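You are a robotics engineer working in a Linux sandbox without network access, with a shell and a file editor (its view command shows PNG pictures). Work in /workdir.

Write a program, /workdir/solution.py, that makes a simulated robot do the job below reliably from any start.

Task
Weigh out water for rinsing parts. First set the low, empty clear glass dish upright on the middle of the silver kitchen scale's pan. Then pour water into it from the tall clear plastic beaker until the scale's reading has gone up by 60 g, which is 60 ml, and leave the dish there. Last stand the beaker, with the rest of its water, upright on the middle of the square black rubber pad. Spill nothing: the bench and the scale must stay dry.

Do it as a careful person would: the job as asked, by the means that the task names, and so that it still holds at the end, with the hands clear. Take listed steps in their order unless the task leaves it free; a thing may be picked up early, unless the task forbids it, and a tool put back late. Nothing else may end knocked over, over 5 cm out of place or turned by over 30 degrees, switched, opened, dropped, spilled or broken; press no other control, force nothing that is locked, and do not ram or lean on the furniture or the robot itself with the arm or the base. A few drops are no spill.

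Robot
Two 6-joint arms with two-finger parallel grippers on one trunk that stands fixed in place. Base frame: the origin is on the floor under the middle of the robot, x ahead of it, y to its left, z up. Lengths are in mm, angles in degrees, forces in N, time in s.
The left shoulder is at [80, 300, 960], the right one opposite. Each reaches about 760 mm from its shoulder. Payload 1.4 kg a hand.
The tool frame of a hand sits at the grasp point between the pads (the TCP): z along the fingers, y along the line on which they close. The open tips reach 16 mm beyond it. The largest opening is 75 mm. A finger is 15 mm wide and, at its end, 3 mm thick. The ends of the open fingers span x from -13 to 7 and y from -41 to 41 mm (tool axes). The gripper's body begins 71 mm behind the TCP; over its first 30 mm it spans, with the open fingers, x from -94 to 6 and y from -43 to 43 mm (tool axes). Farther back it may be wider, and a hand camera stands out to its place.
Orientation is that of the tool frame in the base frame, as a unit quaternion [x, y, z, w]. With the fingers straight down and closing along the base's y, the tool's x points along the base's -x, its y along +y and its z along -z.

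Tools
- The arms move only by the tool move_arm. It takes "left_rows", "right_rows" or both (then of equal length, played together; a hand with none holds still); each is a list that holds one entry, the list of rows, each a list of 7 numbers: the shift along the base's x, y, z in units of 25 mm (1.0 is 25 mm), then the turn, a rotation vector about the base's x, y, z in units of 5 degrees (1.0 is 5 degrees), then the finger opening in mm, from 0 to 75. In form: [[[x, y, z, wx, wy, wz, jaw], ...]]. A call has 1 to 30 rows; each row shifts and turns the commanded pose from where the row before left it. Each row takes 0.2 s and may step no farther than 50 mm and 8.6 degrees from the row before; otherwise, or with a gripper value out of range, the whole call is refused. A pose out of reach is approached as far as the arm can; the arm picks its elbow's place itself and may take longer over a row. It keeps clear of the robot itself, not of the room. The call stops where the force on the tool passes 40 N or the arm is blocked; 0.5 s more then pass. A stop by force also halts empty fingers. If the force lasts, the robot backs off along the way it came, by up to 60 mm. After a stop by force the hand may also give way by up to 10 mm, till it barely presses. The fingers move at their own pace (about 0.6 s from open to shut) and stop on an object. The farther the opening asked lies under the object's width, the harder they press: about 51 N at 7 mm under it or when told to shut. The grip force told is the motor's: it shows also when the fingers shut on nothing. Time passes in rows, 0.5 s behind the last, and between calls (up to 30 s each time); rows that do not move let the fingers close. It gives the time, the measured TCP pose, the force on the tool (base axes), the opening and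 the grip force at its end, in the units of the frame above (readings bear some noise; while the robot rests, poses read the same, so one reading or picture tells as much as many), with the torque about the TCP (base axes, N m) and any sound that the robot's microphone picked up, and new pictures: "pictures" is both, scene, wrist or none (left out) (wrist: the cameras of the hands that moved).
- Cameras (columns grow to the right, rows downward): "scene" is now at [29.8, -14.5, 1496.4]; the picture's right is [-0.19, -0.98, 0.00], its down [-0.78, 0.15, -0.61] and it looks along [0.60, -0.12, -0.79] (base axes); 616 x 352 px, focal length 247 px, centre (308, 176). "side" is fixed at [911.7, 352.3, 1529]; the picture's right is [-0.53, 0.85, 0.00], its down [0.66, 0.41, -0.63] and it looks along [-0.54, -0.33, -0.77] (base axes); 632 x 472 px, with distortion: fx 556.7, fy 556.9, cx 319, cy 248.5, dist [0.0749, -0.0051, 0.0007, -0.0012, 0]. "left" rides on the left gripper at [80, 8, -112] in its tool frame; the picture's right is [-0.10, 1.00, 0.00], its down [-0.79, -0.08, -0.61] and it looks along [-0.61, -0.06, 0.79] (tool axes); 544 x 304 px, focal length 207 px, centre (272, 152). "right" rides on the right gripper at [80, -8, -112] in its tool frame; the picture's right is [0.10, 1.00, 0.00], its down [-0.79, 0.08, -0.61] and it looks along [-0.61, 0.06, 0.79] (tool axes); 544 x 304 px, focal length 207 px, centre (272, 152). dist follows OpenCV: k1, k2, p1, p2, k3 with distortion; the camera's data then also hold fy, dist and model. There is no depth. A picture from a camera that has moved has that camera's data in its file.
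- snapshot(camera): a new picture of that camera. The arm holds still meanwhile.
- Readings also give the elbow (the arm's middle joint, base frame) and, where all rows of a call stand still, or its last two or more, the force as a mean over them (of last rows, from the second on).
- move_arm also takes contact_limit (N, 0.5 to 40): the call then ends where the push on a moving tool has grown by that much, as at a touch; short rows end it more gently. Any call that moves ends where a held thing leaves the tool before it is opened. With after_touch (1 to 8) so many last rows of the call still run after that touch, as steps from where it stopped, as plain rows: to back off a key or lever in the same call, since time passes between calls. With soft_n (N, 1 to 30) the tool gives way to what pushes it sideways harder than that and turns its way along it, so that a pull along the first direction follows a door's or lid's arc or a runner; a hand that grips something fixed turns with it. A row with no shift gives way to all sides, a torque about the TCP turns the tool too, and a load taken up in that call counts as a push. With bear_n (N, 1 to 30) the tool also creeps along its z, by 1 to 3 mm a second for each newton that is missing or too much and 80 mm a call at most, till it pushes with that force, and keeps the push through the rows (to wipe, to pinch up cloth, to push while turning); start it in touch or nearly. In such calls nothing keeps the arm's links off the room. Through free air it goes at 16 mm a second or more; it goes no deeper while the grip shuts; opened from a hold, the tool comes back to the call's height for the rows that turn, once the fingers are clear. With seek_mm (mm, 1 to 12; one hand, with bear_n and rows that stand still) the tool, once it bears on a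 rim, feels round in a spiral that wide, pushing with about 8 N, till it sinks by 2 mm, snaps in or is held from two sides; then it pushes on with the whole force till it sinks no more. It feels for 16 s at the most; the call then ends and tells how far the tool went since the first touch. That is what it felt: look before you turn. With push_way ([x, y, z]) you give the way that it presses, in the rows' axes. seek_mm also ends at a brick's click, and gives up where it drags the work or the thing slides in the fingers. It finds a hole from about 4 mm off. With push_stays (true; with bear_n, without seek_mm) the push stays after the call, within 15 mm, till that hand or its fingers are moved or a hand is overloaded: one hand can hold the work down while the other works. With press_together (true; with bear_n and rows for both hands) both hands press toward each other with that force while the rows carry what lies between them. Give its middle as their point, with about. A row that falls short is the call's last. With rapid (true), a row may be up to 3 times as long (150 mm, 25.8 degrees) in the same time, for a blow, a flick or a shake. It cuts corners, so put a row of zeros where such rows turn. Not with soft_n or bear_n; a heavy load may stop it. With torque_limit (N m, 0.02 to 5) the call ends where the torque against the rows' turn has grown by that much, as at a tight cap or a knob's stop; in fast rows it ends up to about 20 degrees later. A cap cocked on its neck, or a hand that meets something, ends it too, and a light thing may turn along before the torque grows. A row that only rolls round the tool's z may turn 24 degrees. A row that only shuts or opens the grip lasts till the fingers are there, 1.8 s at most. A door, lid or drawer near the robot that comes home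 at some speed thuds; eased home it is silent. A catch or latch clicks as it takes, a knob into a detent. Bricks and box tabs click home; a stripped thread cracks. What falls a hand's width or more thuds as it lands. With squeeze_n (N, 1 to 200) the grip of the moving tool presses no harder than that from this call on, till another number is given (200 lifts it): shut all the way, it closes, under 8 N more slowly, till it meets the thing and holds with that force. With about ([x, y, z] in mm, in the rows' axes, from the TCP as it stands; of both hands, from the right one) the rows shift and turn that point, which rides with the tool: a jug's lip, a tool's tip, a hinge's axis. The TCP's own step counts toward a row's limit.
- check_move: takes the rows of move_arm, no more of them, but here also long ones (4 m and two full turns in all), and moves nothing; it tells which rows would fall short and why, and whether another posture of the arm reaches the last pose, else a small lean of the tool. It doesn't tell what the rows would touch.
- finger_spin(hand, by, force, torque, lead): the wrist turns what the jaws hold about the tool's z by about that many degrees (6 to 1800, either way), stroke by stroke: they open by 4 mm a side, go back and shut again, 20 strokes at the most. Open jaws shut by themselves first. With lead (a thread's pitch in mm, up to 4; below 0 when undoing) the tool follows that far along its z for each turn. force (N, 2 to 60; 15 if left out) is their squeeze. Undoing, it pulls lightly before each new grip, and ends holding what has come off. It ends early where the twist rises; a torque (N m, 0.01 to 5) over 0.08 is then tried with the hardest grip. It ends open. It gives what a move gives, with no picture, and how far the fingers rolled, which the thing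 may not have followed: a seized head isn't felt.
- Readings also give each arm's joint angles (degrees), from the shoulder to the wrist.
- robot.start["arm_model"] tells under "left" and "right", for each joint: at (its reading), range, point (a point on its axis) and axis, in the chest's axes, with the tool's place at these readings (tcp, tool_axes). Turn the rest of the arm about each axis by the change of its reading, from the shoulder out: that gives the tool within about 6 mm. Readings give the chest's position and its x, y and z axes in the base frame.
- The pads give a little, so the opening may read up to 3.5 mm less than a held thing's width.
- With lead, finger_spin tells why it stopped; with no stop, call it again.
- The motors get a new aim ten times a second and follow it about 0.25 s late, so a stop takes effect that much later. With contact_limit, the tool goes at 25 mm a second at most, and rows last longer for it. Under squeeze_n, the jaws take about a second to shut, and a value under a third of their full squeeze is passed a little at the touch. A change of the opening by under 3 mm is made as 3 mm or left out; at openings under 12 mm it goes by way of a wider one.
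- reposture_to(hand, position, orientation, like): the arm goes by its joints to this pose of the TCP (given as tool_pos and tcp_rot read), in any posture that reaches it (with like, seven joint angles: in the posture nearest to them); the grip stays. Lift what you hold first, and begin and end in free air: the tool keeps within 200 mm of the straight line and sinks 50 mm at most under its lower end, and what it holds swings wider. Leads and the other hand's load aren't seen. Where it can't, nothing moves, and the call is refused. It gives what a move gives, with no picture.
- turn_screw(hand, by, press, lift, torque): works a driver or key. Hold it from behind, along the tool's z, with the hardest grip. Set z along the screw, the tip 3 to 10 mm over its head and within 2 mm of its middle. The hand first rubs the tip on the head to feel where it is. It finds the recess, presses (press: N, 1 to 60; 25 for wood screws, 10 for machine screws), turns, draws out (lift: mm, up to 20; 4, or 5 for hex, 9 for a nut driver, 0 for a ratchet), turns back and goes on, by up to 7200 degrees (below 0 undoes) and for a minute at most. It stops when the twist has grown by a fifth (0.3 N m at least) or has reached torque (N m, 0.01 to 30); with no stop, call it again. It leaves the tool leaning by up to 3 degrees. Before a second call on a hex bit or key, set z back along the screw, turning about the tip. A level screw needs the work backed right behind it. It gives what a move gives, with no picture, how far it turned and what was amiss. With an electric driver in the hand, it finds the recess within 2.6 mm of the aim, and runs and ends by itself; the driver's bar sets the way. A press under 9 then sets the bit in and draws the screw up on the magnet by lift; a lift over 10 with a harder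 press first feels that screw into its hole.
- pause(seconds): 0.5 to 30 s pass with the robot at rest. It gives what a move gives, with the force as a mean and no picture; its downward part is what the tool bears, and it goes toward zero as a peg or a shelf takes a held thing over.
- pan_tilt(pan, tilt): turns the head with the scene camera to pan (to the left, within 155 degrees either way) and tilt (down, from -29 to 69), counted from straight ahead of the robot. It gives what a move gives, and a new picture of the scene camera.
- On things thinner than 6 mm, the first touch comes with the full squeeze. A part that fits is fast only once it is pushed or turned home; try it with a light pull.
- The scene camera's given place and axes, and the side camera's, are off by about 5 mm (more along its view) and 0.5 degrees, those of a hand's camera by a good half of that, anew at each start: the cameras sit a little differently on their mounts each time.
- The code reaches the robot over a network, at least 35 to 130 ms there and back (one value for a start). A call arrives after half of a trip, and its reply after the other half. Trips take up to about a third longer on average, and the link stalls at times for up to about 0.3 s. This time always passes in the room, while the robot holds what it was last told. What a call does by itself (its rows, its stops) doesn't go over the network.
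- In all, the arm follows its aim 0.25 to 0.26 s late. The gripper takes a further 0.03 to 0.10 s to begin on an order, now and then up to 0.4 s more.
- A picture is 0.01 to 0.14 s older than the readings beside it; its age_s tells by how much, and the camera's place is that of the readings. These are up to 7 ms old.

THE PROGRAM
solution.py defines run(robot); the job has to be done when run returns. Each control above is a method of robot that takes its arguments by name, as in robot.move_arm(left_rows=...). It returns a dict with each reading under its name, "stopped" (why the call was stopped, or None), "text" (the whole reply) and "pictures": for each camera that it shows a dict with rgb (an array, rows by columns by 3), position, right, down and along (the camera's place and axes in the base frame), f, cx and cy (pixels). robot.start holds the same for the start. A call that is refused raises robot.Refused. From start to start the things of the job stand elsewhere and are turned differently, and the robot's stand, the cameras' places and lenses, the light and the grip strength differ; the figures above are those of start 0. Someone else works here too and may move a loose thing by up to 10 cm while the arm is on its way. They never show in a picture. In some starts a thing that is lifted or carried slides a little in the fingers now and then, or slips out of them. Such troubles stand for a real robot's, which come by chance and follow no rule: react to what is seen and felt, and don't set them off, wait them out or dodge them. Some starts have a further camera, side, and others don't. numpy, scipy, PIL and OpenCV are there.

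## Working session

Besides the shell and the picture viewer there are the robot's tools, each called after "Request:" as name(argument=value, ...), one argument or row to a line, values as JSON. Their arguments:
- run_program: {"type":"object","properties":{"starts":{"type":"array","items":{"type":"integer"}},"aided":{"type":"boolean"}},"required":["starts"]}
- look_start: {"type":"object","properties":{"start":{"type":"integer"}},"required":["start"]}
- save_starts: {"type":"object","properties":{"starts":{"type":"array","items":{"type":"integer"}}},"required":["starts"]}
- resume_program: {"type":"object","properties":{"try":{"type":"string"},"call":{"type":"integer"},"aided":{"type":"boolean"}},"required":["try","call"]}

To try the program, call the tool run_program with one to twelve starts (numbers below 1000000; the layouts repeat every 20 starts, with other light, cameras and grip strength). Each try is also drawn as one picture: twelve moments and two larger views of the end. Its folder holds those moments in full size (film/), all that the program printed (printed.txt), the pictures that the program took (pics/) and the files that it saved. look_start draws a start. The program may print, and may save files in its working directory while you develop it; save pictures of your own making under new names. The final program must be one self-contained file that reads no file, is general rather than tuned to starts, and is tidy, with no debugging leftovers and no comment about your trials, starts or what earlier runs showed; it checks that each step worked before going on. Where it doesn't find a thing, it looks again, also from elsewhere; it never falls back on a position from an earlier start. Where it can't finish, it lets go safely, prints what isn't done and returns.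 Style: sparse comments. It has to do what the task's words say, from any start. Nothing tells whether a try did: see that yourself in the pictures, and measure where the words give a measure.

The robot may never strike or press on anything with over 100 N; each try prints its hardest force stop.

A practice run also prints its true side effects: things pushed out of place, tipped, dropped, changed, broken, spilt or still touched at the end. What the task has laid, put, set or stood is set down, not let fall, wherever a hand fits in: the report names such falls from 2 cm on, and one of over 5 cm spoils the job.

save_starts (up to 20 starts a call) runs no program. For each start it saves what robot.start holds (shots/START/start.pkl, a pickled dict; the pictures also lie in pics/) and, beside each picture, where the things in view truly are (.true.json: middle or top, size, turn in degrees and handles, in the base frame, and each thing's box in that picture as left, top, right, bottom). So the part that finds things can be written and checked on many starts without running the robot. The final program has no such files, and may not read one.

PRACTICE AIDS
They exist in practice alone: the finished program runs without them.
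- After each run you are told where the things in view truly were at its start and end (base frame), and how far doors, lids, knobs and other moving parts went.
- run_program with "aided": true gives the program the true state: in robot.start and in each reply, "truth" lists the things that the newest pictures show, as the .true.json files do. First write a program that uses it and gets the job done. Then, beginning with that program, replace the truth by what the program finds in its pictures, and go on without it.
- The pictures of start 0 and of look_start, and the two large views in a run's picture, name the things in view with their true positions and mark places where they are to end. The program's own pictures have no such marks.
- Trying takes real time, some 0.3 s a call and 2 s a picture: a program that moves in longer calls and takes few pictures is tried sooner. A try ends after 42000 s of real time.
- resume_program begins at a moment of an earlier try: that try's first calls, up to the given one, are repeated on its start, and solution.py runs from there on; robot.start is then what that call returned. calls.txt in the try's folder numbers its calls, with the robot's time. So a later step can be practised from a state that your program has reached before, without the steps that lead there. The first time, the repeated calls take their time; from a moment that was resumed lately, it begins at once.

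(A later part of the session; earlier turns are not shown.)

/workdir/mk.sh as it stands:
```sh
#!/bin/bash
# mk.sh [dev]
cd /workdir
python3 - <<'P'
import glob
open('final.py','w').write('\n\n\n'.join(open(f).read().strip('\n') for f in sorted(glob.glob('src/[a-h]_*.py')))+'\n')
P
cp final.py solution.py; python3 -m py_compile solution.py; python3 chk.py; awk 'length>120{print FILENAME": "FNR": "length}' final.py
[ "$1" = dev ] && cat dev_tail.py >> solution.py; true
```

```bash
cd /workdir && ./mk.sh dev && wc -l final.py solution.py && ls
```

```text
undefined set() attrs set()
unused [] []
  1298 final.py
  1353 solution.py
  2651 total
__pycache__
base.py
c1.py
c2.py
c3.py
c4.py
c5.py
c6.py
c7.py
c8.py
c9.py
cache
cache.py
cache4.py
chk.py
cv.py
dev_head.py
dev_tail.py
e1.py
e2.py
e3.py
e4.py
e5.py
e6.py
e7.py
e_tmp.py
exp_tail.py
final.py
g1.py
g10.py
g2.py
g3.py
g4.py
g5.py
g6.py
g7.py
g8.py
g9.py
glyph.py
kin.py
lk.py
load.py
mk.sh
mkp.py
mont.py
mp.py
mv.py
ov.py
pd.py
pics
pv.py
rc.py
rep.py
rj.py
rot.py
rot2.py
rot3.py
runs
shots
show.py
slides.py
sm.py
solution.py
src
src_v1
src_v2
start0
sub.py
t1.py
t10.py
t11.py
t12.py
t13.py
t14.py
t15.py
t16.py
t2.py
t20.py
t21.py
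t3.py
t4.py
t5.py
t6.py
t7.py
t8.py
t9.py
tab.py
tl.py
v
vis0.py
```

```bash
cd /workdir && cat src/h_job.py
```

```text
class Job:
    def __init__(self, robot):
        self.robot, self.survey = robot, Survey()
        self.left, self.right = Arm(robot, "left", self.survey), Arm(robot, "right", self.survey)
        self.head = self.survey.add([5, 5, 6, 0.5, 0.5, 0.5])
        self.bench = Bench(self.survey)
        self.at, self.plain_enough = self.bench.at, {DISH: 0.35, BEAKER: 0.35}
        self.working, self.carried, self.planned, self.hold = None, None, None, None
        self.begun, self.empty_reading, self.poured, self.volume = False, 0, 0, MOST_ML

    # Moving and looking

    def travel(self, arm, pose):
        if arm.goal.p[2] < SAFE_Z - 10:
            arm.move(above(arm.goal), step=20)
        arm.swing_to(pose)

    def park(self, arm):
        self.travel(arm, Pose(np.array([400.0, 410 * arm.outward, 1010]), tool_turn(18 * arm.outward, 60)))

    def use(self, arm):
        if self.working not in (None, arm):
            self.park(self.working)
        self.working = arm

    def look(self, arm):
        """A new view. Where it corrects the scale's place, the vessels' places go along."""
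        before = self.bench.pan
        view = arm.look()
        for base in self.at.values():
            base += self.bench.pan - before
        return view

    def look_at(self, arm, point, height=SAFE_Z):
        self.use(arm)
        self.travel(arm, look_pose(arm, point, height))
        view = self.look(arm)
        for flat in (self.bench.scale, self.bench.pad):
            flat.confirm(view, 0.72)
        return view

    def overview(self):
        """Finds the scale and the pad with the head's camera."""
        self.use(None)
        for pan, tilt in ((0, 52), (-20, 48), (20, 48), (0, 40), (0, 62)):
            view = View(self.robot.pan_tilt(pan=pan, tilt=tilt)["pictures"]["scene"], distant=True)

            def camera_for(x, given=view.camera):
                return Pose(given.p + x[self.head][:3], turn(x[self.head][3:]) @ given.R)

            view.camera = camera_for(self.survey.x)
            if all([self.bench.scale.search(view), self.bench.pad.search(view)]):
                self.bench.mat.search(view)
                self.survey.update(view, camera_for)
                return view
        raise Trouble("the scale or the pad can't be found")

    def survey_bench(self):
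        scene = self.overview()
        pad = self.bench.pad.to_world()
        views = [scene, self.look_at(self.left, (pad + self.bench.pan) / 2, SAFE_Z + 50),
                 self.look_at(self.left, pad + [100, -40, 30], SAFE_Z + 20),
                 self.look_at(self.right, pad + [50, -80, 30], SAFE_Z + 70)]
        for vessel in (BEAKER, DISH):
            self.at[vessel] = self.search(vessel, views)
        self.bench.map_clutter(scene)

    def search(self, vessel, views):
        """Takes the likeliest place on the whole bench, and makes sure of it from close by."""
        points = bench_grid(BENCH).reshape(-1, 3)
        points = points[np.minimum(self.left.distance(points), self.right.distance(points)) < 740]
        for _ in range(6):
            bases, leans = self.bench.resting(vessel, points)
            guess = bases[match_scores(views, vessel, bases, leans, blur=1.0).argmax()]
            nearer = min(self.left, self.right, key=lambda arm: arm.distance(guess))
            view = self.look_at(nearer, guess + vessel.height / 2 * Z)
            base = find_standing(view, vessel, guess, self.bench.resting, 30, 0.43)
            if base is not None:
                return base
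            views, points = [*views, view], points[np.linalg.norm(bases - guess, axis=1) > 25]
        raise Trouble(f"the {vessel.name} can't be found standing on the bench")

    def spot(self, vessel, view):
        """Notes where a view has a vessel standing, and tells how far that is from where it was expected."""
        base = find_standing(view, vessel, self.at[vessel], self.bench.resting, 130, self.plain_enough[vessel])
        if base is None:
            # It may only have been faint against what lies behind it.
            self.plain_enough[vessel] = max(self.plain_enough[vessel] - 0.07, 0.2)
            raise Trouble(f"the {vessel.name} is not where it was")
        shift, self.at[vessel] = np.linalg.norm(base - self.at[vessel]), base
        return shift

    # Taking, carrying and setting down

    def take(self, vessel, plan):
        """Grips a vessel. Returns False, with the hand clear, if it turns out to stand elsewhere."""
        _, arm, hold, yaw = plan
        if self.spot(vessel, self.look_at(arm, self.at[vessel] + vessel.height / 2 * Z)) > 20:
            return False
        arm.jaw = vessel.opening
        self.travel(arm, above(self.bench.way_in(vessel, hold, self.at[vessel], yaw)[0]))
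        passed = []
        for stage, (step, allowed) in enumerate(((15, 20), (12, 14), (8, 12))):
            passed.append(self.bench.way_in(vessel, hold, self.at[vessel], yaw)[stage])
            arm.move(passed[-1], step=step)
            arm.settle(tries=2 * stage)
            try:
                astray = self.spot(vessel, self.look(arm)) > allowed
            except Trouble:
                astray = True
            if astray:
                arm.move(*passed[::-1], above(passed[0]), step=12)
                return False
        arm.set_jaw(0, squeeze_n=vessel.squeeze)
        self.carried, self.planned, self.hold = vessel, hold, hold
        self.check_hold()
        arm.weight, arm.weight_at = self.weight_of(vessel), (25 * Z - hold.p) @ hold.R
        return True

    def weight_of(self, vessel):
        return vessel.weight + 0.0098 * self.poured * (1 if vessel is DISH else -1)

    def holds(self):
        return self.carried and self.carried.grip_range[0] < self.working.opening < self.carried.grip_range[1]

    def check_hold(self):
        """Measures where the vessel sits in the fingers."""
        if not self.holds():
            raise Trouble(f"the {self.carried.name} is not in the hand")
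        view = self.look(self.working)
        self.hold = find_held(view, self.carried, self.working.pose, self.planned, self.hold)
        return view

    def stance(self):
        """Foot and yaw of the carried vessel."""
        goal = self.working.goal
        R = goal.R @ self.hold.R.T
        return np.r_[goal.p - R @ self.hold.p, azimuth(R[:, 0])]

    def carry(self, stops, while_firm=False):
        """Goes through the stops in short stages, and makes up for any sliding after each."""
        stages = [stage for a, b in zip(stops, stops[1:])
                  for stage in np.linspace(a, b, int(np.linalg.norm((b - a)[:2]) / 150) + 2)[1:]]
        for index, stage in enumerate([stops[0], *stages]):
            for _ in range(3):
                hold = self.hold
                self.working.move(hand_for(hold, stage[:3], stage[3]), step=15 if index else 8)
                self.working.settle(4, 1)
                view = self.check_hold()
                if while_firm and self.hold.p[2] > LOOSE_HOLD:
                    return view
                if self.hold.p[2] - hold.p[2] < 6:
                    break
        return view

    def put(self, where, flat=None):
        """Sets the carried vessel down at where(), which is asked anew as the view improves."""
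        arm, vessel = self.working, self.carried
        _, stops = self.bench.onward(arm, vessel, self.hold, self.stance(), where())
        if stops is None:
            raise Trouble(f"there is no room to set the {vessel.name} down")
        view, yaw = self.carry(stops), stops[-1][3]
        if flat:
            flat.confirm(view, 0.45)
        arm.move(hand_for(self.hold, where() + 12 * Z, yaw), step=6)
        arm.settle()
        self.check_hold()
        self.release(where(), yaw)

    def release(self, base, yaw):
        """Lowers the carried vessel until its stand bears it, lets go and draws back."""
        arm, vessel = self.working, self.carried
        arm.move(hand_for(self.hold, base - Z, yaw), step=4)
        arm.bear(0)
        self.at[vessel], self.carried = base, None
        arm.set_jaw(vessel.opening)
        back, up = (12, 40) if vessel is DISH else (66, 6)
        arm.move(shifted(arm.goal, up * Z - back * heading(azimuth(arm.goal.R[:, 2]))), step=10)
        arm.move(above(arm.goal), step=20)

    def put_aside(self):
        """Sets the carried vessel on the nearest free spot that has room for the hand."""
        bench, arm, vessel, here = self.bench, self.working, self.carried, self.stance()
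        spots = sorted(bench.free_spots(vessel), key=lambda spot: np.linalg.norm(spot - here[:3]))
        for room, spot in itertools.product((12, 7), spots):
            if (bench.best_yaw(arm, vessel, self.hold, spot)[0] > room and
                    bench.onward(arm, vessel, self.hold, here, spot)[0] > 0):
                return self.put(lambda: spot)
        raise Trouble(f"there is no free spot for the {vessel.name}")

    def relay(self, vessel, takers, end=None):
        """Has one arm set a vessel where the other can take it on."""
        bench, start = self.bench, self.at[vessel]

        def cost(spot):
            # The pad is the beaker's last place, so it serves only where nothing else does.
            if vessel is BEAKER and bench.pad.gap(spot) < 0:
                return 800
            return max(self.left.distance(spot), self.right.distance(spot)) + 0.15 * np.linalg.norm(spot - start)

        spots = sorted((spot for spot in bench.free_spots(vessel) if cost(spot) <= 800), key=cost)
        for taker, spot in itertools.product(takers, spots):
            plan = bench.plan(self.right if taker is self.left else self.left, vessel, start, spot)
            if plan and bench.plan(taker, vessel, spot, end):
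                if self.take(vessel, plan):
                    self.put(lambda: spot)
                return
        raise Trouble(f"no arm can bring the {vessel.name} to its place")

    def bring(self, vessel):
        """Sets a vessel in its place, and looks how well that went."""
        bench, arms = self.bench, (self.left, self.right)
        if not self.carried:
            plans = [bench.plan(arm, vessel, self.at[vessel], bench.place_for(vessel)) for arm in arms]
            if not any(plans):
                return self.relay(vessel, arms, bench.place_for(vessel))
            if not self.take(vessel, max(filter(None, plans), key=lambda plan: round(plan.merit / 4))):
                return
        self.put(lambda: bench.place_for(vessel), bench.scale if vessel is DISH else bench.pad)
        self.inspect(vessel)

    def inspect(self, *vessels):
        """Looks from above where vessels stand that should be in their places."""
        middle = np.mean([self.bench.place_for(vessel) for vessel in vessels], 0)
        view = self.look_at(self.left, middle + 15 * Z, SAFE_Z + 50 * (len(vessels) - 1))
        for vessel in vessels:
            self.spot(vessel, view)

    def in_place(self, vessel):
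        if vessel not in self.at or vessel is self.carried:
            return False
        allowed = 15 if vessel is DISH and self.begun else 9
        return np.linalg.norm(self.at[vessel] - self.bench.place_for(vessel)) < allowed

    # Pouring

    def watch(self, index=0):
        poses = watch_poses(self.right, self.bench.scale.to_world(DISPLAY))
        if not poses:
            raise Trouble("the right hand can't get a view of the scale's display")
        self.right.jaw = 4.0
        self.right.swing_to(shifted(poses[index % len(poses)], WATCH_WAY))
        self.right.move(poses[index % len(poses)], step=20)

    def reading(self):
        """The scale's reading, once two looks in a row agree on it."""
        for index in range(1, 4):
            last = None
            for _ in range(5):
                self.robot.pause(seconds=0.6)
                grams = read_display(self.look(self.right), self.bench.scale)
                if grams is not None and grams == last:
                    return grams
                last = grams
            self.right.move(shifted(self.right.goal, WATCH_WAY))
            self.watch(index)
        raise Trouble("the scale's display can't be read")

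    def weigh(self):
        grams = self.reading()
        if not self.begun:
            self.empty_reading = grams
        gain = grams - self.empty_reading - self.poured
        if gain < -2:
            raise Trouble("the scale's reading has dropped")
        self.poured += gain
        self.volume += gain * (1 - DIP_SHARE) / DIP_SHARE
        self.left.weight = self.weight_of(BEAKER)

    def weighed(self):
        return self.poured >= WANTED_G - 1

    def pour(self):
        bench, arm = self.bench, self.left
        plan = bench.plan(arm, BEAKER, self.at[BEAKER])
        if not plan:
            return self.relay(BEAKER, [arm])
        if not self.take(BEAKER, plan):
            return
        dish = self.at[DISH]
        yaw = max(arm.bearing(dish) - np.arange(10, 31, 5),
                  key=lambda yaw: arm.least_slack([pour_pose(self.hold, dish, yaw, tilt) for tilt in (0, 50, 85)]))
        foot = pour_pose(self.hold, dish, yaw, 0).p - turn(Z * yaw) @ self.hold.p
        self.carry(bench.way(arm, BEAKER, self.hold, self.stance(), np.r_[foot, yaw])[1], while_firm=True)
        if self.hold.p[2] <= LOOSE_HOLD:
            self.watch()
            try:
                self.dose(dish, yaw)
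            finally:
                self.right.move(shifted(self.right.goal, WATCH_WAY))
                self.park(self.right)
        if self.weighed():
            self.bring(BEAKER)
        else:
            self.put_aside()

    def dose(self, dish, yaw):
        """Pours in brisk dips, since a slow trickle runs down the beaker's wall, and weighs after each."""
        arm, rest = self.left, 0.0

        def tilts(start, end, pace):
            angles = np.linspace(start, end, int(np.ceil(abs(end - start) / pace)) + 1)
            return [pour_pose(self.hold, dish, yaw, angle) for angle in angles]

        if self.begun:
            # A new grip tips the beaker a little differently, so reckon with more water than it seemed to hold.
            self.volume += 20
            self.weigh()
        try:
            while not self.weighed():
                if self.volume <= kept_at(STEEPEST) + BRIM_ML + 1:
                    raise GiveUp("the beaker has too little water")
                portion = np.clip(0.66 * (WANTED_G - self.poured), 2, 30)
                peak = tilt_keeping(self.volume - BRIM_ML - portion / DIP_SHARE)
                last_rest, rest = rest, tilt_keeping(self.volume + 25)
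                arm.move(*tilts(last_rest, rest, 4))
                if self.spot(DISH, self.check_hold()) > 12:
                    raise Trouble("the dish has moved")
                self.at[DISH] = dish
                if self.hold.p[2] > LOOSE_HOLD:
                    break
                arm.move(pour_pose(self.hold, dish, yaw, rest))
                arm.settle(1.0)
                if not self.begun:
                    self.weigh()
                self.begun, self.volume = True, kept_at(peak) + BRIM_ML
                rise = [pour_pose(self.hold, dish, yaw, angle) for angle in np.arange(peak, rest, -3)[::-1]]
                arm.follow([*rise, *tilts(peak, rest, 6)])
                self.weigh()
        finally:
            if self.holds():
                arm.move(*tilts(rest, 0, 5))
        self.weigh()

    # The whole job

    def free_hand(self):
        if self.holds():
            self.put_aside()
        elif self.carried:
            self.carried, self.working.weight = None, 0
            self.working.move(shifted(self.working.goal, 40 * Z), step=10)

    def next_step(self):
        """Does the first thing that is still to do. Returns True once a last look finds all in place."""
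        if not self.in_place(DISH):
            self.bring(DISH)
        elif not self.weighed():
            self.pour()
        elif not self.in_place(BEAKER):
            self.bring(BEAKER)
        else:
            self.inspect(DISH, BEAKER)
            return self.in_place(DISH) and self.in_place(BEAKER)
        return False

    def work(self):
        for arm in (self.left, self.right):
            self.park(arm)
            arm.calibrate_mount()
        for _ in range(10):
            try:
                self.free_hand()
                self.survey_bench()
                if any(self.next_step() for _ in range(12)):
                    return
            except Trouble as trouble:
                print(f"Looking again, since {trouble}.")
        raise GiveUp("too many things went wrong")

    def withdraw(self):
        """Leaves nothing in the hands, and the hands clear."""
        with contextlib.suppress(Trouble):
            self.free_hand()
        if self.holds():
            here = self.stance()
            self.release(self.bench.resting(self.carried, here[:3]).p, here[3])
        self.use(None)

    def undone(self):
        steps = {"the dish is not on the middle of the pan": self.in_place(DISH),
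                 f"{self.poured} g are poured instead of {WANTED_G} g": abs(self.poured - WANTED_G) <= 3,
                 "the beaker is not on the middle of the pad": self.in_place(BEAKER)}
        return [step for step, done in steps.items() if not done]


def run(robot):
    job = Job(robot)
    try:
        job.work()
    except (GiveUp, Trouble, robot.Refused) as reason:
        print(f"Giving up, since {reason}.")
        with contextlib.suppress(Trouble, robot.Refused):
            job.withdraw()
    undone = job.undone()
    print(f"Not done: {'; '.join(undone)}." if undone else f"Done: the reading went up by {job.poured} g.")
```

Request:
run_program(
  starts=[133,139,140,141,142,143,144,145,146,147],
  aided=true,
)

```text
start 133: the program ran to its end; ended at 311 s after 259 calls; force stops 0; side effects: none; picture: runs/023_start133/film.png
truly, at the start (base frame, mm): glass rinsing dish middle [681.0, -126.0, 790.0], turned -89.0 degrees; kitchen scale pan top [638.0, 80.0, 778.0], turned -90.0 degrees; plastic water beaker middle [571.0, -247.0, 808.0], turned -106.0 degrees; black rubber pad middle [510.0, -100.0, 760.0], turned 180.0 degrees; steel parts dish middle [590.0, 320.0, 781.0], turned 180.0 degrees; kitchen scale tare button middle [534.0, 25.0, 779.0], slid to -0.0 (shut 0.0, open 2.0); masking tape middle [570.0, 550.0, 772.0], turned 180.0 degrees
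truly, at the end (base frame, mm): glass rinsing dish middle [641.0, 81.0, 808.0], turned -71.0 degrees; kitchen scale pan top [638.0, 80.0, 778.0], turned -90.0 degrees; plastic water beaker middle [510.0, -98.0, 809.0], turned -53.0 degrees; black rubber pad middle [510.0, -100.0, 760.0], turned 180.0 degrees; kitchen scale tare button middle [534.0, 25.0, 779.0], slid to -0.0 (shut 0.0, open 2.0); kitchen scale middle [620.0, 80.0, 769.0], turned -90.0 degrees; salmon soldering mat middle [525.0, -448.0, 761.0], turned 180.0 degrees; black memory chip middle [502.0, -504.0, 763.0], turned -149.0 degrees; square processor chip middle [480.0, -525.0, 763.0], turned -172.0 degrees; blue repaired board middle [550.0, -510.0, 764.0], turned -168.0 degrees; cut shield lid middle [590.0, -500.0, 763.0], turned -103.0 degrees; red precision screwdriver middle [697.0, -475.0, 819.0], turned 180.0 degrees; blue precision screwdriver middle [697.0, -503.0, 819.0], turned 180.0 degrees; steel parts dish middle [590.0, 320.0, 781.0], turned 180.0 degrees; top bench drawer middle [629.0, 121.0, 646.0], slid to 0.0 (shut 0.0, open 340.0); blue soldering iron middle [805.0, -2.0, 794.0], turned 180.0 degrees
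truly, parts that move: kitchen scale tare button slides from 0 (shut) to 2 (open) mm: -0 at the start, -0 to -0 on the way, -0 at the end; top bench drawer slides from 0 (shut) to 340 (open) mm: 0 at the start, 0 to 0 on the way, 0 at the end; soldering heat knob turns from 0 (shut) to 90 (open) degrees: 0 at the start, 0 to 0 on the way, 0 at the end; curing start key slides from 0 (shut) to 2 (open) mm: -0 at the start, -0 to -0 on the way, -0 at the end; middle bench drawer slides from 0 (shut) to 340 (open) mm: 0 at the start, 0 to 0 on the way, 0 at the end; desk fan speed dial turns from 0 (shut) to 120 (open) degrees: 0 at the start, 0 to 0 on the way, 0 at the end; desk fan vanes turns from 0 (shut) to 180 (open) degrees: -0 at the start, -0 to -0 on the way, -0 at the end; shallow bench drawer slides from 0 (shut) to 340 (open) mm: 0 at the start, 0 to 0 on the way, 0 at the end
Looking again, since the right arm stopped: stopped in row 1 (right hand): the held thing left the tool; the commanded pose is now the measured one.
Done: the reading went up by 62 g.

start 139: the program ran to its end; ended at 346 s after 300 calls; force stops 0; side effects: none; picture: runs/023_start139/film.png
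truly, at the start (base frame, mm): glass rinsing dish middle [635.0, -29.0, 790.0], turned 64.0 degrees; kitchen scale pan top [588.0, 130.0, 778.0], turned -90.0 degrees; plastic water beaker middle [475.0, -176.0, 808.0], turned -8.0 degrees; black rubber pad middle [460.0, -50.0, 760.0], turned 180.0 degrees; steel parts dish middle [540.0, 370.0, 781.0], turned 180.0 degrees; kitchen scale tare button middle [484.0, 75.0, 779.0], slid to -0.0 (shut 0.0, open 2.0); kitchen scale middle [570.0, 130.0, 769.0], turned -90.0 degrees; salmon soldering mat middle [475.0, -398.0, 761.0], turned 180.0 degrees
truly, at the end (base frame, mm): glass rinsing dish middle [591.0, 130.0, 808.0], turned 73.0 degrees; kitchen scale pan top [588.0, 130.0, 778.0], turned -90.0 degrees; plastic water beaker middle [461.0, -54.0, 809.0], turned 34.0 degrees; black rubber pad middle [460.0, -50.0, 760.0], turned 180.0 degrees; kitchen scale tare button middle [484.0, 75.0, 779.0], slid to -0.0 (shut 0.0, open 2.0); kitchen scale middle [570.0, 130.0, 769.0], turned -90.0 degrees; salmon soldering mat middle [475.0, -398.0, 761.0], turned 180.0 degrees; blue repaired board middle [500.0, -460.0, 764.0], turned -168.0 degrees; red precision screwdriver middle [647.0, -425.0, 819.0], turned 180.0 degrees; blue precision screwdriver middle [647.0, -453.0, 819.0], turned 180.0 degrees; yellow precision screwdriver middle [647.0, -481.0, 819.0], turned 180.0 degrees; black driver stand middle [645.0, -450.0, 781.0], turned 180.0 degrees; yellow oil bottle middle [534.0, -618.0, 786.0], turned 180.0 degrees; glue bottle cap middle [631.0, -595.0, 824.0], turned 180.0 degrees; blue soldering iron middle [755.0, 48.0, 794.0], turned 180.0 degrees; white flux paste tub middle [574.0, -602.0,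 769.0], turned 152.0 degrees
truly, parts that move: kitchen scale tare button slides from 0 (shut) to 2 (open) mm: -0 at the start, -0 to -0 on the way, -0 at the end; top bench drawer slides from 0 (shut) to 340 (open) mm: 0 at the start, 0 to 0 on the way, 0 at the end; soldering heat knob turns from 0 (shut) to 90 (open) degrees: 0 at the start, 0 to 0 on the way, 0 at the end; desk fan speed dial turns from 0 (shut) to 120 (open) degrees: 0 at the start, 0 to 0 on the way, 0 at the end; left mouse button slides from 0 (shut) to 1 (open) mm: -0 at the start, -0 to -0 on the way, -0 at the end; shallow bench drawer slides from 0 (shut) to 340 (open) mm: 0 at the start, 0 to 0 on the way, 0 at the end; desk fan vanes turns from 0 (shut) to 180 (open) degrees: -0 at the start, -0 to -0 on the way, -0 at the end; middle bench drawer slides from 0 (shut) to 340 (open) mm: 0 at the start, 0 to 0 on the way, 0 at the end
Looking again, since the left arm stopped: stopped in row 5 (left hand): the held thing left the tool; the commanded pose is now the measured one.
Done: the reading went up by 59 g.

start 140: the program ran to its end; ended at 217 s after 183 calls; force stops 0; side effects: none; picture: runs/023_start140/film.png
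truly, at the start (base frame, mm): glass rinsing dish middle [640.0, -80.0, 790.0], turned -1.0 degrees; kitchen scale pan top [638.0, 80.0, 778.0], turned -90.0 degrees; plastic water beaker middle [496.0, -227.0, 808.0], turned 3.0 degrees; black rubber pad middle [510.0, -100.0, 760.0], turned 180.0 degrees; steel parts dish middle [590.0, 320.0, 781.0], turned 180.0 degrees; kitchen scale tare button middle [534.0, 25.0, 779.0], slid to -0.0 (shut 0.0, open 2.0); masking tape middle [570.0, 550.0, 772.0], turned 180.0 degrees
truly, at the end (base frame, mm): glass rinsing dish middle [638.0, 81.0, 808.0], turned 9.0 degrees; kitchen scale pan top [638.0, 80.0, 778.0], turned -90.0 degrees; plastic water beaker middle [507.0, -98.0, 809.0], turned 12.0 degrees; black rubber pad middle [510.0, -100.0, 760.0], turned 180.0 degrees; kitchen scale tare button middle [534.0, 25.0, 779.0], slid to -0.0 (shut 0.0, open 2.0); kitchen scale middle [620.0, 80.0, 769.0], turned -90.0 degrees; salmon soldering mat middle [525.0, -448.0, 761.0], turned 180.0 degrees; square processor chip middle [480.0, -525.0, 763.0], turned -172.0 degrees; black memory chip middle [502.0, -504.0, 763.0], turned -149.0 degrees; blue repaired board middle [550.0, -510.0, 764.0], turned -168.0 degrees; cut shield lid middle [590.0, -500.0, 763.0], turned -103.0 degrees; steel parts dish middle [590.0, 320.0, 781.0], turned 180.0 degrees; red precision screwdriver middle [697.0, -475.0, 819.0], turned 180.0 degrees; top bench drawer middle [629.0, 121.0, 646.0], slid to 0.0 (shut 0.0, open 340.0); blue precision screwdriver middle [697.0, -503.0, 819.0], turned 180.0 degrees; yellow precision screwdriver middle [697.0, -531.0, 819.0], turned 180.0 degrees
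truly, parts that move: kitchen scale tare button slides from 0 (shut) to 2 (open) mm: -0 at the start, -0 to -0 on the way, -0 at the end; top bench drawer slides from 0 (shut) to 340 (open) mm: 0 at the start, 0 to 0 on the way, 0 at the end; soldering heat knob turns from 0 (shut) to 90 (open) degrees: 0 at the start, 0 to 0 on the way, 0 at the end; desk fan speed dial turns from 0 (shut) to 120 (open) degrees: 0 at the start, 0 to 0 on the way, 0 at the end; shallow bench drawer slides from 0 (shut) to 340 (open) mm: 0 at the start, 0 to 0 on the way, 0 at the end; desk fan vanes turns from 0 (shut) to 180 (open) degrees: -0 at the start, -0 to -0 on the way, -0 at the end; middle bench drawer slides from 0 (shut) to 340 (open) mm: 0 at the start, 0 to 0 on the way, 0 at the end
Done: the reading went up by 61 g.

start 141: the program ran to its end; ended at 237 s after 197 calls; force stops 0; side effects: none; picture: runs/023_start141/film.png
truly, at the start (base frame, mm): glass rinsing dish middle [623.0, -22.0, 790.0], turned 177.0 degrees; kitchen scale pan top [588.0, 130.0, 778.0], turned -90.0 degrees; plastic water beaker middle [428.0, -225.0, 808.0], turned -150.0 degrees; black rubber pad middle [460.0, -50.0, 760.0], turned 180.0 degrees; kitchen scale tare button middle [484.0, 75.0, 779.0], slid to -0.0 (shut 0.0, open 2.0); kitchen scale middle [570.0, 130.0, 769.0], turned -90.0 degrees
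truly, at the end (base frame, mm): glass rinsing dish middle [593.0, 127.0, 808.0], turned -158.0 degrees; kitchen scale pan top [588.0, 130.0, 778.0], turned -90.0 degrees; plastic water beaker middle [457.0, -46.0, 809.0], turned -136.0 degrees; black rubber pad middle [460.0, -50.0, 760.0], turned 180.0 degrees; kitchen scale tare button middle [484.0, 75.0, 779.0], slid to -0.0 (shut 0.0, open 2.0); kitchen scale middle [570.0, 130.0, 769.0], turned -90.0 degrees; black memory chip middle [452.0, -454.0, 763.0], turned -149.0 degrees; square processor chip middle [430.0, -475.0, 763.0], turned -172.0 degrees; salmon soldering mat middle [475.0, -398.0, 761.0], turned 180.0 degrees; blue repaired board middle [500.0, -460.0, 764.0], turned -168.0 degrees; cut shield lid middle [540.0, -450.0, 763.0], turned -103.0 degrees; red precision screwdriver middle [647.0, -425.0, 819.0], turned 180.0 degrees; blue precision screwdriver middle [647.0, -453.0, 819.0], turned 180.0 degrees; yellow oil bottle cap middle [534.0, -618.0, 828.0], turned 180.0 degrees; yellow precision screwdriver middle [647.0, -481.0, 819.0], turned 180.0 degrees; yellow oil bottle middle [534.0, -618.0, 786.0], turned 180.0 degrees
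truly, parts that move: kitchen scale tare button slides from 0 (shut) to 2 (open) mm: -0 at the start, -0 to -0 on the way, -0 at the end; soldering heat knob turns from 0 (shut) to 90 (open) degrees: 0 at the start, 0 to 0 on the way, 0 at the end; top bench drawer slides from 0 (shut) to 340 (open) mm: 0 at the start, 0 to 0 on the way, 0 at the end; desk fan speed dial turns from 0 (shut) to 120 (open) degrees: 0 at the start, 0 to 0 on the way, 0 at the end; shallow bench drawer slides from 0 (shut) to 340 (open) mm: 0 at the start, 0 to 0 on the way, 0 at the end; desk fan vanes turns from 0 (shut) to 180 (open) degrees: -0 at the start, -0 to -0 on the way, -0 at the end; middle bench drawer slides from 0 (shut) to 340 (open) mm: 0 at the start, 0 to 0 on the way, 0 at the end
Done: the reading went up by 61 g.

start 142: the program ran to its end; ended at 256 s after 217 calls; force stops 0; side effects: none; picture: runs/023_start142/film.png
truly, at the start (base frame, mm): glass rinsing dish middle [676.0, -130.0, 790.0], turned 90.0 degrees; kitchen scale pan top [638.0, 80.0, 778.0], turned -90.0 degrees; plastic water beaker middle [543.0, -278.0, 808.0], turned -135.0 degrees; black rubber pad middle [499.0, -116.0, 760.0], turned -171.0 degrees; steel parts dish middle [590.0, 320.0, 781.0], turned 180.0 degrees; kitchen scale tare button middle [534.0, 25.0, 779.0], slid to -0.0 (shut 0.0, open 2.0); masking tape middle [570.0, 550.0, 772.0], turned 180.0 degrees
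truly, at the end (base frame, mm): glass rinsing dish middle [639.0, 81.0, 808.0], turned 104.0 degrees; kitchen scale pan top [638.0, 80.0, 778.0], turned -90.0 degrees; plastic water beaker middle [497.0, -115.0, 809.0], turned -143.0 degrees; black rubber pad middle [499.0, -116.0, 760.0], turned -171.0 degrees; kitchen scale tare button middle [534.0, 25.0, 779.0], slid to -0.0 (shut 0.0, open 2.0); kitchen scale middle [620.0, 80.0, 769.0], turned -90.0 degrees; salmon soldering mat middle [525.0, -448.0, 761.0], turned 180.0 degrees; square processor chip middle [480.0, -525.0, 763.0], turned -172.0 degrees; blue repaired board middle [550.0, -510.0, 764.0], turned -168.0 degrees; cut shield lid middle [590.0, -500.0, 763.0], turned -103.0 degrees; red precision screwdriver middle [697.0, -475.0, 819.0], turned 180.0 degrees; blue precision screwdriver middle [697.0, -503.0, 819.0], turned 180.0 degrees; steel parts dish middle [590.0, 320.0, 781.0], turned 180.0 degrees; yellow oil bottle cap middle [584.0, -668.0, 828.0], turned 180.0 degrees; yellow precision screwdriver middle [697.0, -531.0, 819.0], turned 180.0 degrees; top bench drawer middle [629.0, 121.0, 646.0], slid to 0.0 (shut 0.0, open 340.0)
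truly, parts that move: kitchen scale tare button slides from 0 (shut) to 2 (open) mm: -0 at the start, -0 to -0 on the way, -0 at the end; top bench drawer slides from 0 (shut) to 340 (open) mm: 0 at the start, 0 to 0 on the way, 0 at the end; soldering heat knob turns from 0 (shut) to 90 (open) degrees: 0 at the start, 0 to 0 on the way, 0 at the end; curing start key slides from 0 (shut) to 2 (open) mm: -0 at the start, -0 to -0 on the way, -0 at the end; desk fan speed dial turns from 0 (shut) to 120 (open) degrees: 0 at the start, 0 to 0 on the way, 0 at the end; middle bench drawer slides from 0 (shut) to 340 (open) mm: 0 at the start, 0 to 0 on the way, 0 at the end; desk fan vanes turns from 0 (shut) to 180 (open) degrees: -0 at the start, -0 to -0 on the way, -0 at the end; shallow bench drawer slides from 0 (shut) to 340 (open) mm: 0 at the start, 0 to 0 on the way, 0 at the end
Done: the reading went up by 62 g.

start 143: the program ran to its end; ended at 219 s after 188 calls; force stops 0; side effects: none; picture: runs/023_start143/film.png
truly, at the start (base frame, mm): glass rinsing dish middle [675.0, -37.0, 790.0], turned 72.0 degrees; kitchen scale pan top [638.0, 130.0, 778.0], turned -90.0 degrees; plastic water beaker middle [483.0, -185.0, 808.0], turned -21.0 degrees; black rubber pad middle [510.0, -50.0, 760.0], turned -180.0 degrees; steel parts dish middle [590.0, 370.0, 781.0], turned 180.0 degrees; kitchen scale tare button middle [534.0, 75.0, 779.0], slid to -0.0 (shut 0.0, open 2.0); kitchen scale middle [620.0, 130.0, 769.0], turned -90.0 degrees
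truly, at the end (base frame, mm): glass rinsing dish middle [639.0, 129.0, 808.0], turned 53.0 degrees; kitchen scale pan top [638.0, 130.0, 778.0], turned -90.0 degrees; plastic water beaker middle [511.0, -49.0, 809.0], turned -10.0 degrees; black rubber pad middle [510.0, -50.0, 760.0], turned -180.0 degrees; kitchen scale tare button middle [534.0, 75.0, 779.0], slid to -0.0 (shut 0.0, open 2.0); kitchen scale middle [620.0, 130.0, 769.0], turned -90.0 degrees; square processor chip middle [480.0, -475.0, 763.0], turned -172.0 degrees; black memory chip middle [502.0, -454.0, 763.0], turned -149.0 degrees; salmon soldering mat middle [525.0, -398.0, 761.0], turned -180.0 degrees; blue repaired board middle [550.0, -460.0, 764.0], turned -168.0 degrees; cut shield lid middle [590.0, -450.0, 763.0], turned -103.0 degrees; yellow oil bottle cap middle [585.0, -618.0, 828.0], turned -180.0 degrees; red precision screwdriver middle [697.0, -424.0, 819.0], turned 180.0 degrees; blue precision screwdriver middle [697.0, -452.0, 819.0], turned 180.0 degrees; yellow precision screwdriver middle [697.0, -480.0, 819.0], turned 180.0 degrees; yellow oil bottle middle [585.0, -618.0, 786.0], turned -180.0 degrees
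truly, parts that move: kitchen scale tare button slides from 0 (shut) to 2 (open) mm: -0 at the start, -0 to -0 on the way, -0 at the end; soldering heat knob turns from 0 (shut) to 90 (open) degrees: 0 at the start, 0 to 0 on the way, 0 at the end; top bench drawer slides from 0 (shut) to 340 (open) mm: 0 at the start, 0 to 0 on the way, 0 at the end; desk fan speed dial turns from 0 (shut) to 120 (open) degrees: 0 at the start, 0 to 0 on the way, 0 at the end; shallow bench drawer slides from 0 (shut) to 340 (open) mm: 0 at the start, 0 to 0 on the way, 0 at the end; desk fan vanes turns from 0 (shut) to 180 (open) degrees: -0 at the start, -0 to -0 on the way, -0 at the end; middle bench drawer slides from 0 (shut) to 340 (open) mm: 0 at the start, 0 to 0 on the way, 0 at the end
Done: the reading went up by 62 g.

start 144: the program ran to its end; ended at 307 s after 233 calls; force stops 0; side effects: none; picture: runs/023_start144/film.png
truly, at the start (base frame, mm): glass rinsing dish middle [640.0, -92.0, 790.0], turned -20.0 degrees; kitchen scale pan top [588.0, 80.0, 778.0], turned -90.0 degrees; plastic water beaker middle [416.0, -242.0, 808.0], turned 104.0 degrees; black rubber pad middle [460.0, -100.0, 760.0], turned 180.0 degrees; steel parts dish middle [540.0, 320.0, 781.0], turned 180.0 degrees; salmon soldering mat middle [475.0, -448.0, 761.0], turned 180.0 degrees; black memory chip middle [452.0, -504.0, 763.0], turned -149.0 degrees; kitchen scale tare button middle [484.0, 25.0, 779.0], slid to -0.0 (shut 0.0, open 2.0); square processor chip middle [430.0, -525.0, 763.0], turned -172.0 degrees; masking tape middle [520.0, 550.0, 772.0], turned 180.0 degrees; blue repaired board middle [500.0, -510.0, 764.0], turned -168.0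 degrees; kitchen scale middle [570.0, 80.0, 769.0], turned -90.0 degrees; cut shield lid middle [540.0, -500.0, 763.0], turned -103.0 degrees
truly, at the end (base frame, mm): glass rinsing dish middle [590.0, 83.0, 808.0], turned -5.0 degrees; kitchen scale pan top [588.0, 80.0, 778.0], turned -90.0 degrees; plastic water beaker middle [462.0, -102.0, 809.0], turned 132.0 degrees; black rubber pad middle [460.0, -100.0, 760.0], turned 180.0 degrees; kitchen scale tare button middle [484.0, 25.0, 779.0], slid to -0.0 (shut 0.0, open 2.0); kitchen scale middle [570.0, 80.0, 769.0], turned -90.0 degrees; salmon soldering mat middle [475.0, -448.0, 761.0], turned 180.0 degrees; square processor chip middle [430.0, -525.0, 763.0], turned -172.0 degrees; blue repaired board middle [500.0, -510.0, 764.0], turned -168.0 degrees; cut shield lid middle [540.0, -500.0, 763.0], turned -103.0 degrees; red precision screwdriver middle [647.0, -475.0, 819.0], turned 180.0 degrees; blue precision screwdriver middle [647.0, -503.0, 819.0], turned 180.0 degrees; yellow precision screwdriver middle [647.0, -531.0, 819.0], turned 180.0 degrees; yellow oil bottle cap middle [534.0, -668.0, 828.0], turned 180.0 degrees; black driver stand middle [645.0, -500.0, 781.0], turned 180.0 degrees; blue soldering iron middle [755.0, -2.0, 794.0], turned 180.0 degrees
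truly, parts that move: kitchen scale tare button slides from 0 (shut) to 2 (open) mm: -0 at the start, -0 to -0 on the way, -0 at the end; soldering heat knob turns from 0 (shut) to 90 (open) degrees: 0 at the start, 0 to 0 on the way, 0 at the end; top bench drawer slides from 0 (shut) to 340 (open) mm: 0 at the start, 0 to 0 on the way, 0 at the end; desk fan speed dial turns from 0 (shut) to 120 (open) degrees: 0 at the start, 0 to 0 on the way, 0 at the end; desk fan vanes turns from 0 (shut) to 180 (open) degrees: -0 at the start, -0 to -0 on the way, -0 at the end; middle bench drawer slides from 0 (shut) to 340 (open) mm: 0 at the start, 0 to 0 on the way, 0 at the end; shallow bench drawer slides from 0 (shut) to 340 (open) mm: 0 at the start, 0 to 0 on the way, 0 at the end
Looking again, since the left arm stopped: stopped in row 5 (left hand): the held thing left the tool; the commanded pose is now the measured one.
Done: the reading went up by 60 g.

start 145: the program ran to its end; ended at 287 s after 230 calls; force stops 0; side effects: none; picture: runs/023_start145/film.png
truly, at the start (base frame, mm): glass rinsing dish middle [677.0, -53.0, 790.0], turned -97.0 degrees; kitchen scale pan top [638.0, 130.0, 778.0], turned -90.0 degrees; plastic water beaker middle [575.0, -199.0, 808.0], turned -85.0 degrees; black rubber pad middle [498.0, -52.0, 760.0], turned -179.0 degrees; kitchen scale tare button middle [534.0, 75.0, 779.0], slid to -0.0 (shut 0.0, open 2.0); kitchen scale middle [620.0, 130.0, 769.0], turned -90.0 degrees
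truly, at the end (base frame, mm): glass rinsing dish middle [641.0, 128.0, 808.0], turned -56.0 degrees; kitchen scale pan top [638.0, 130.0, 778.0], turned -90.0 degrees; plastic water beaker middle [502.0, -52.0, 809.0], turned -95.0 degrees; black rubber pad middle [498.0, -52.0, 760.0], turned -179.0 degrees; kitchen scale tare button middle [534.0, 75.0, 779.0], slid to -0.0 (shut 0.0, open 2.0); kitchen scale middle [620.0, 130.0, 769.0], turned -90.0 degrees; square processor chip middle [480.0, -475.0, 763.0], turned -172.0 degrees; salmon soldering mat middle [525.0, -398.0, 761.0], turned 180.0 degrees; blue repaired board middle [550.0, -460.0, 764.0], turned -168.0 degrees; cut shield lid middle [590.0, -450.0, 763.0], turned -103.0 degrees; yellow oil bottle cap middle [584.0, -618.0, 828.0], turned 180.0 degrees; red precision screwdriver middle [697.0, -425.0, 819.0], turned 180.0 degrees; blue precision screwdriver middle [697.0, -453.0, 819.0], turned 180.0 degrees; yellow oil bottle middle [584.0, -618.0, 786.0], turned 180.0 degrees; yellow precision screwdriver middle [697.0, -481.0, 819.0], turned 180.0 degrees; blue soldering iron middle [805.0, 48.0, 794.0], turned 180.0 degrees
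truly, parts that move: kitchen scale tare button slides from 0 (shut) to 2 (open) mm: -0 at the start, -0 to -0 on the way, -0 at the end; soldering heat knob turns from 0 (shut) to 90 (open) degrees: 0 at the start, 0 to 0 on the way, 0 at the end; top bench drawer slides from 0 (shut) to 340 (open) mm: 0 at the start, 0 to 0 on the way, 0 at the end; curing start key slides from 0 (shut) to 2 (open) mm: -0 at the start, -0 to -0 on the way, -0 at the end; curing box drawer slides from 0 (shut) to 100 (open) mm: 0 at the start, 0 to 0 on the way, 0 at the end; desk fan speed dial turns from 0 (shut) to 120 (open) degrees: 0 at the start, 0 to 0 on the way, 0 at the end; desk fan vanes turns from 0 (shut) to 180 (open) degrees: -0 at the start, -0 to -0 on the way, -0 at the end; shallow bench drawer slides from 0 (shut) to 340 (open) mm: 0 at the start, 0 to 0 on the way, 0 at the end
Looking again, since the left arm stopped: stopped in row 5 (left hand): the held thing left the tool; the commanded pose is now the measured one.
Done: the reading went up by 61 g.

start 146: the program ran to its end; ended at 206 s after 176 calls; force stops 0; side effects: none; picture: runs/023_start146/film.png
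truly, at the start (base frame, mm): glass rinsing dish middle [663.0, -77.0, 790.0], turned 169.0 degrees; kitchen scale pan top [638.0, 130.0, 778.0], turned -90.0 degrees; plastic water beaker middle [500.0, -230.0, 808.0], turned -62.0 degrees; black rubber pad middle [506.0, -63.0, 760.0], turned -91.0 degrees; kitchen scale tare button middle [534.0, 75.0, 779.0], slid to -0.0 (shut 0.0, open 2.0)
truly, at the end (base frame, mm): glass rinsing dish middle [637.0, 132.0, 808.0], turned 163.0 degrees; kitchen scale pan top [638.0, 130.0, 778.0], turned -90.0 degrees; plastic water beaker middle [503.0, -64.0, 809.0], turned -51.0 degrees; black rubber pad middle [506.0, -63.0, 760.0], turned -91.0 degrees; kitchen scale tare button middle [534.0, 75.0, 779.0], slid to -0.0 (shut 0.0, open 2.0); kitchen scale middle [620.0, 130.0, 769.0], turned -90.0 degrees; salmon soldering mat middle [525.0, -398.0, 761.0], turned -180.0 degrees; blue repaired board middle [550.0, -460.0, 764.0], turned -168.0 degrees; yellow oil bottle cap middle [585.0, -618.0, 828.0], turned -180.0 degrees; red precision screwdriver middle [697.0, -424.0, 819.0], turned 180.0 degrees; blue precision screwdriver middle [697.0, -452.0, 819.0], turned 180.0 degrees; yellow precision screwdriver middle [697.0, -480.0, 819.0], turned 180.0 degrees; yellow oil bottle middle [585.0, -618.0, 786.0], turned -180.0 degrees; blue soldering iron middle [805.0, 48.0, 794.0], turned 180.0 degrees; top bench drawer middle [629.0, 171.0, 646.0], slid to 0.0 (shut 0.0, open 340.0); black driver stand middle [695.0, -450.0, 781.0], turned 180.0 degrees
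truly, parts that move: kitchen scale tare button slides from 0 (shut) to 2 (open) mm: -0 at the start, -0 to -0 on the way, -0 at the end; shallow bench drawer slides from 0 (shut) to 340 (open) mm: 0 at the start, 0 to 0 on the way, 0 at the end; soldering heat knob turns from 0 (shut) to 90 (open) degrees: 0 at the start, 0 to 0 on the way, 0 at the end; top bench drawer slides from 0 (shut) to 340 (open) mm: 0 at the start, 0 to 0 on the way, 0 at the end; desk fan speed dial turns from 0 (shut) to 120 (open) degrees: 0 at the start, 0 to 0 on the way, 0 at the end; desk fan vanes turns from 0 (shut) to 180 (open) degrees: -0 at the start, -0 to -0 on the way, -0 at the end; middle bench drawer slides from 0 (shut) to 340 (open) mm: 0 at the start, 0 to 0 on the way, 0 at the end; left mouse button slides from 0 (shut) to 1 (open) mm: -0 at the start, -0 to -0 on the way, -0 at the end
Done: the reading went up by 59 g.

start 147: the program ran to its end; ended at 237 s after 207 calls; force stops 0; side effects: none; picture: runs/023_start147/film.png
truly, at the start (base frame, mm): glass rinsing dish middle [678.0, 3.0, 790.0], turned 96.0 degrees; kitchen scale pan top [638.0, 180.0, 778.0], turned -90.0 degrees; plastic water beaker middle [547.0, -123.0, 808.0], turned -118.0 degrees; black rubber pad middle [510.0, 0.0, 760.0], turned -180.0 degrees; salmon soldering mat middle [525.0, -348.0, 761.0], turned -180.0 degrees; square processor chip middle [480.0, -425.0, 763.0], turned -172.0 degrees; blue repaired board middle [550.0, -410.0, 764.0], turned -168.0 degrees; red precision screwdriver middle [697.0, -374.0, 819.0], turned 180.0 degrees; blue precision screwdriver middle [697.0, -402.0, 819.0], turned 180.0 degrees; long white connector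 middle [593.0, -537.0, 761.0], turned 180.0 degrees; yellow precision screwdriver middle [697.0, -430.0, 819.0], turned 180.0 degrees; black driver stand middle [695.0, -400.0, 781.0], turned 180.0 degrees; yellow oil bottle cap middle [585.0, -568.0, 828.0], turned -180.0 degrees; shallow bench drawer middle [628.0, -351.0, 646.0], slid to 0.0 (shut 0.0, open 340.0); small shield plate middle [549.0, -573.0, 760.0], turned -180.0 degrees; yellow oil bottle middle [585.0, -568.0, 786.0], turned -180.0 degrees
truly, at the end (base frame, mm): glass rinsing dish middle [642.0, 182.0, 808.0], turned 100.0 degrees; kitchen scale pan top [638.0, 180.0, 778.0], turned -90.0 degrees; plastic water beaker middle [516.0, -2.0, 809.0], turned -111.0 degrees; black rubber pad middle [510.0, 0.0, 760.0], turned -180.0 degrees; kitchen scale tare button middle [534.0, 125.0, 779.0], slid to -0.0 (shut 0.0, open 2.0); kitchen scale middle [620.0, 180.0, 769.0], turned -90.0 degrees; square processor chip middle [480.0, -425.0, 763.0], turned -172.0 degrees; salmon soldering mat middle [525.0, -348.0, 761.0], turned -180.0 degrees; blue repaired board middle [550.0, -410.0, 764.0], turned -168.0 degrees; yellow oil bottle cap middle [585.0, -568.0, 828.0], turned -180.0 degrees; yellow oil bottle middle [585.0, -568.0, 786.0], turned -180.0 degrees; amber flux bottle cap middle [599.0, -618.0, 820.0], turned -180.0 degrees; blue precision screwdriver middle [697.0, -402.0, 819.0], turned 180.0 degrees; yellow precision screwdriver middle [697.0, -430.0, 819.0], turned 180.0 degrees; red precision screwdriver middle [697.0, -374.0, 819.0], turned 180.0 degrees; black computer mouse middle [423.0, -674.0, 777.0], turned 158.0 degrees
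truly, parts that move: shallow bench drawer slides from 0 (shut) to 340 (open) mm: 0 at the start, 0 to 0 on the way, 0 at the end; kitchen scale tare button slides from 0 (shut) to 2 (open) mm: -0 at the start, -0 to -0 on the way, -0 at the end; left mouse button slides from 0 (shut) to 1 (open) mm: -0 at the start, -0 to -0 on the way, -0 at the end; top bench drawer slides from 0 (shut) to 340 (open) mm: 0 at the start, 0 to 0 on the way, 0 at the end; soldering heat knob turns from 0 (shut) to 90 (open) degrees: 0 at the start, 0 to 0 on the way, 0 at the end; desk fan speed dial turns from 0 (shut) to 120 (open) degrees: 0 at the start, 0 to 0 on the way, 0 at the end; desk fan vanes turns from 0 (shut) to 180 (open) degrees: -0 at the start, -0 to -0 on the way, -0 at the end; middle bench drawer slides from 0 (shut) to 340 (open) mm: 0 at the start, 0 to 0 on the way, 0 at the end
Done: the reading went up by 61 g.
```

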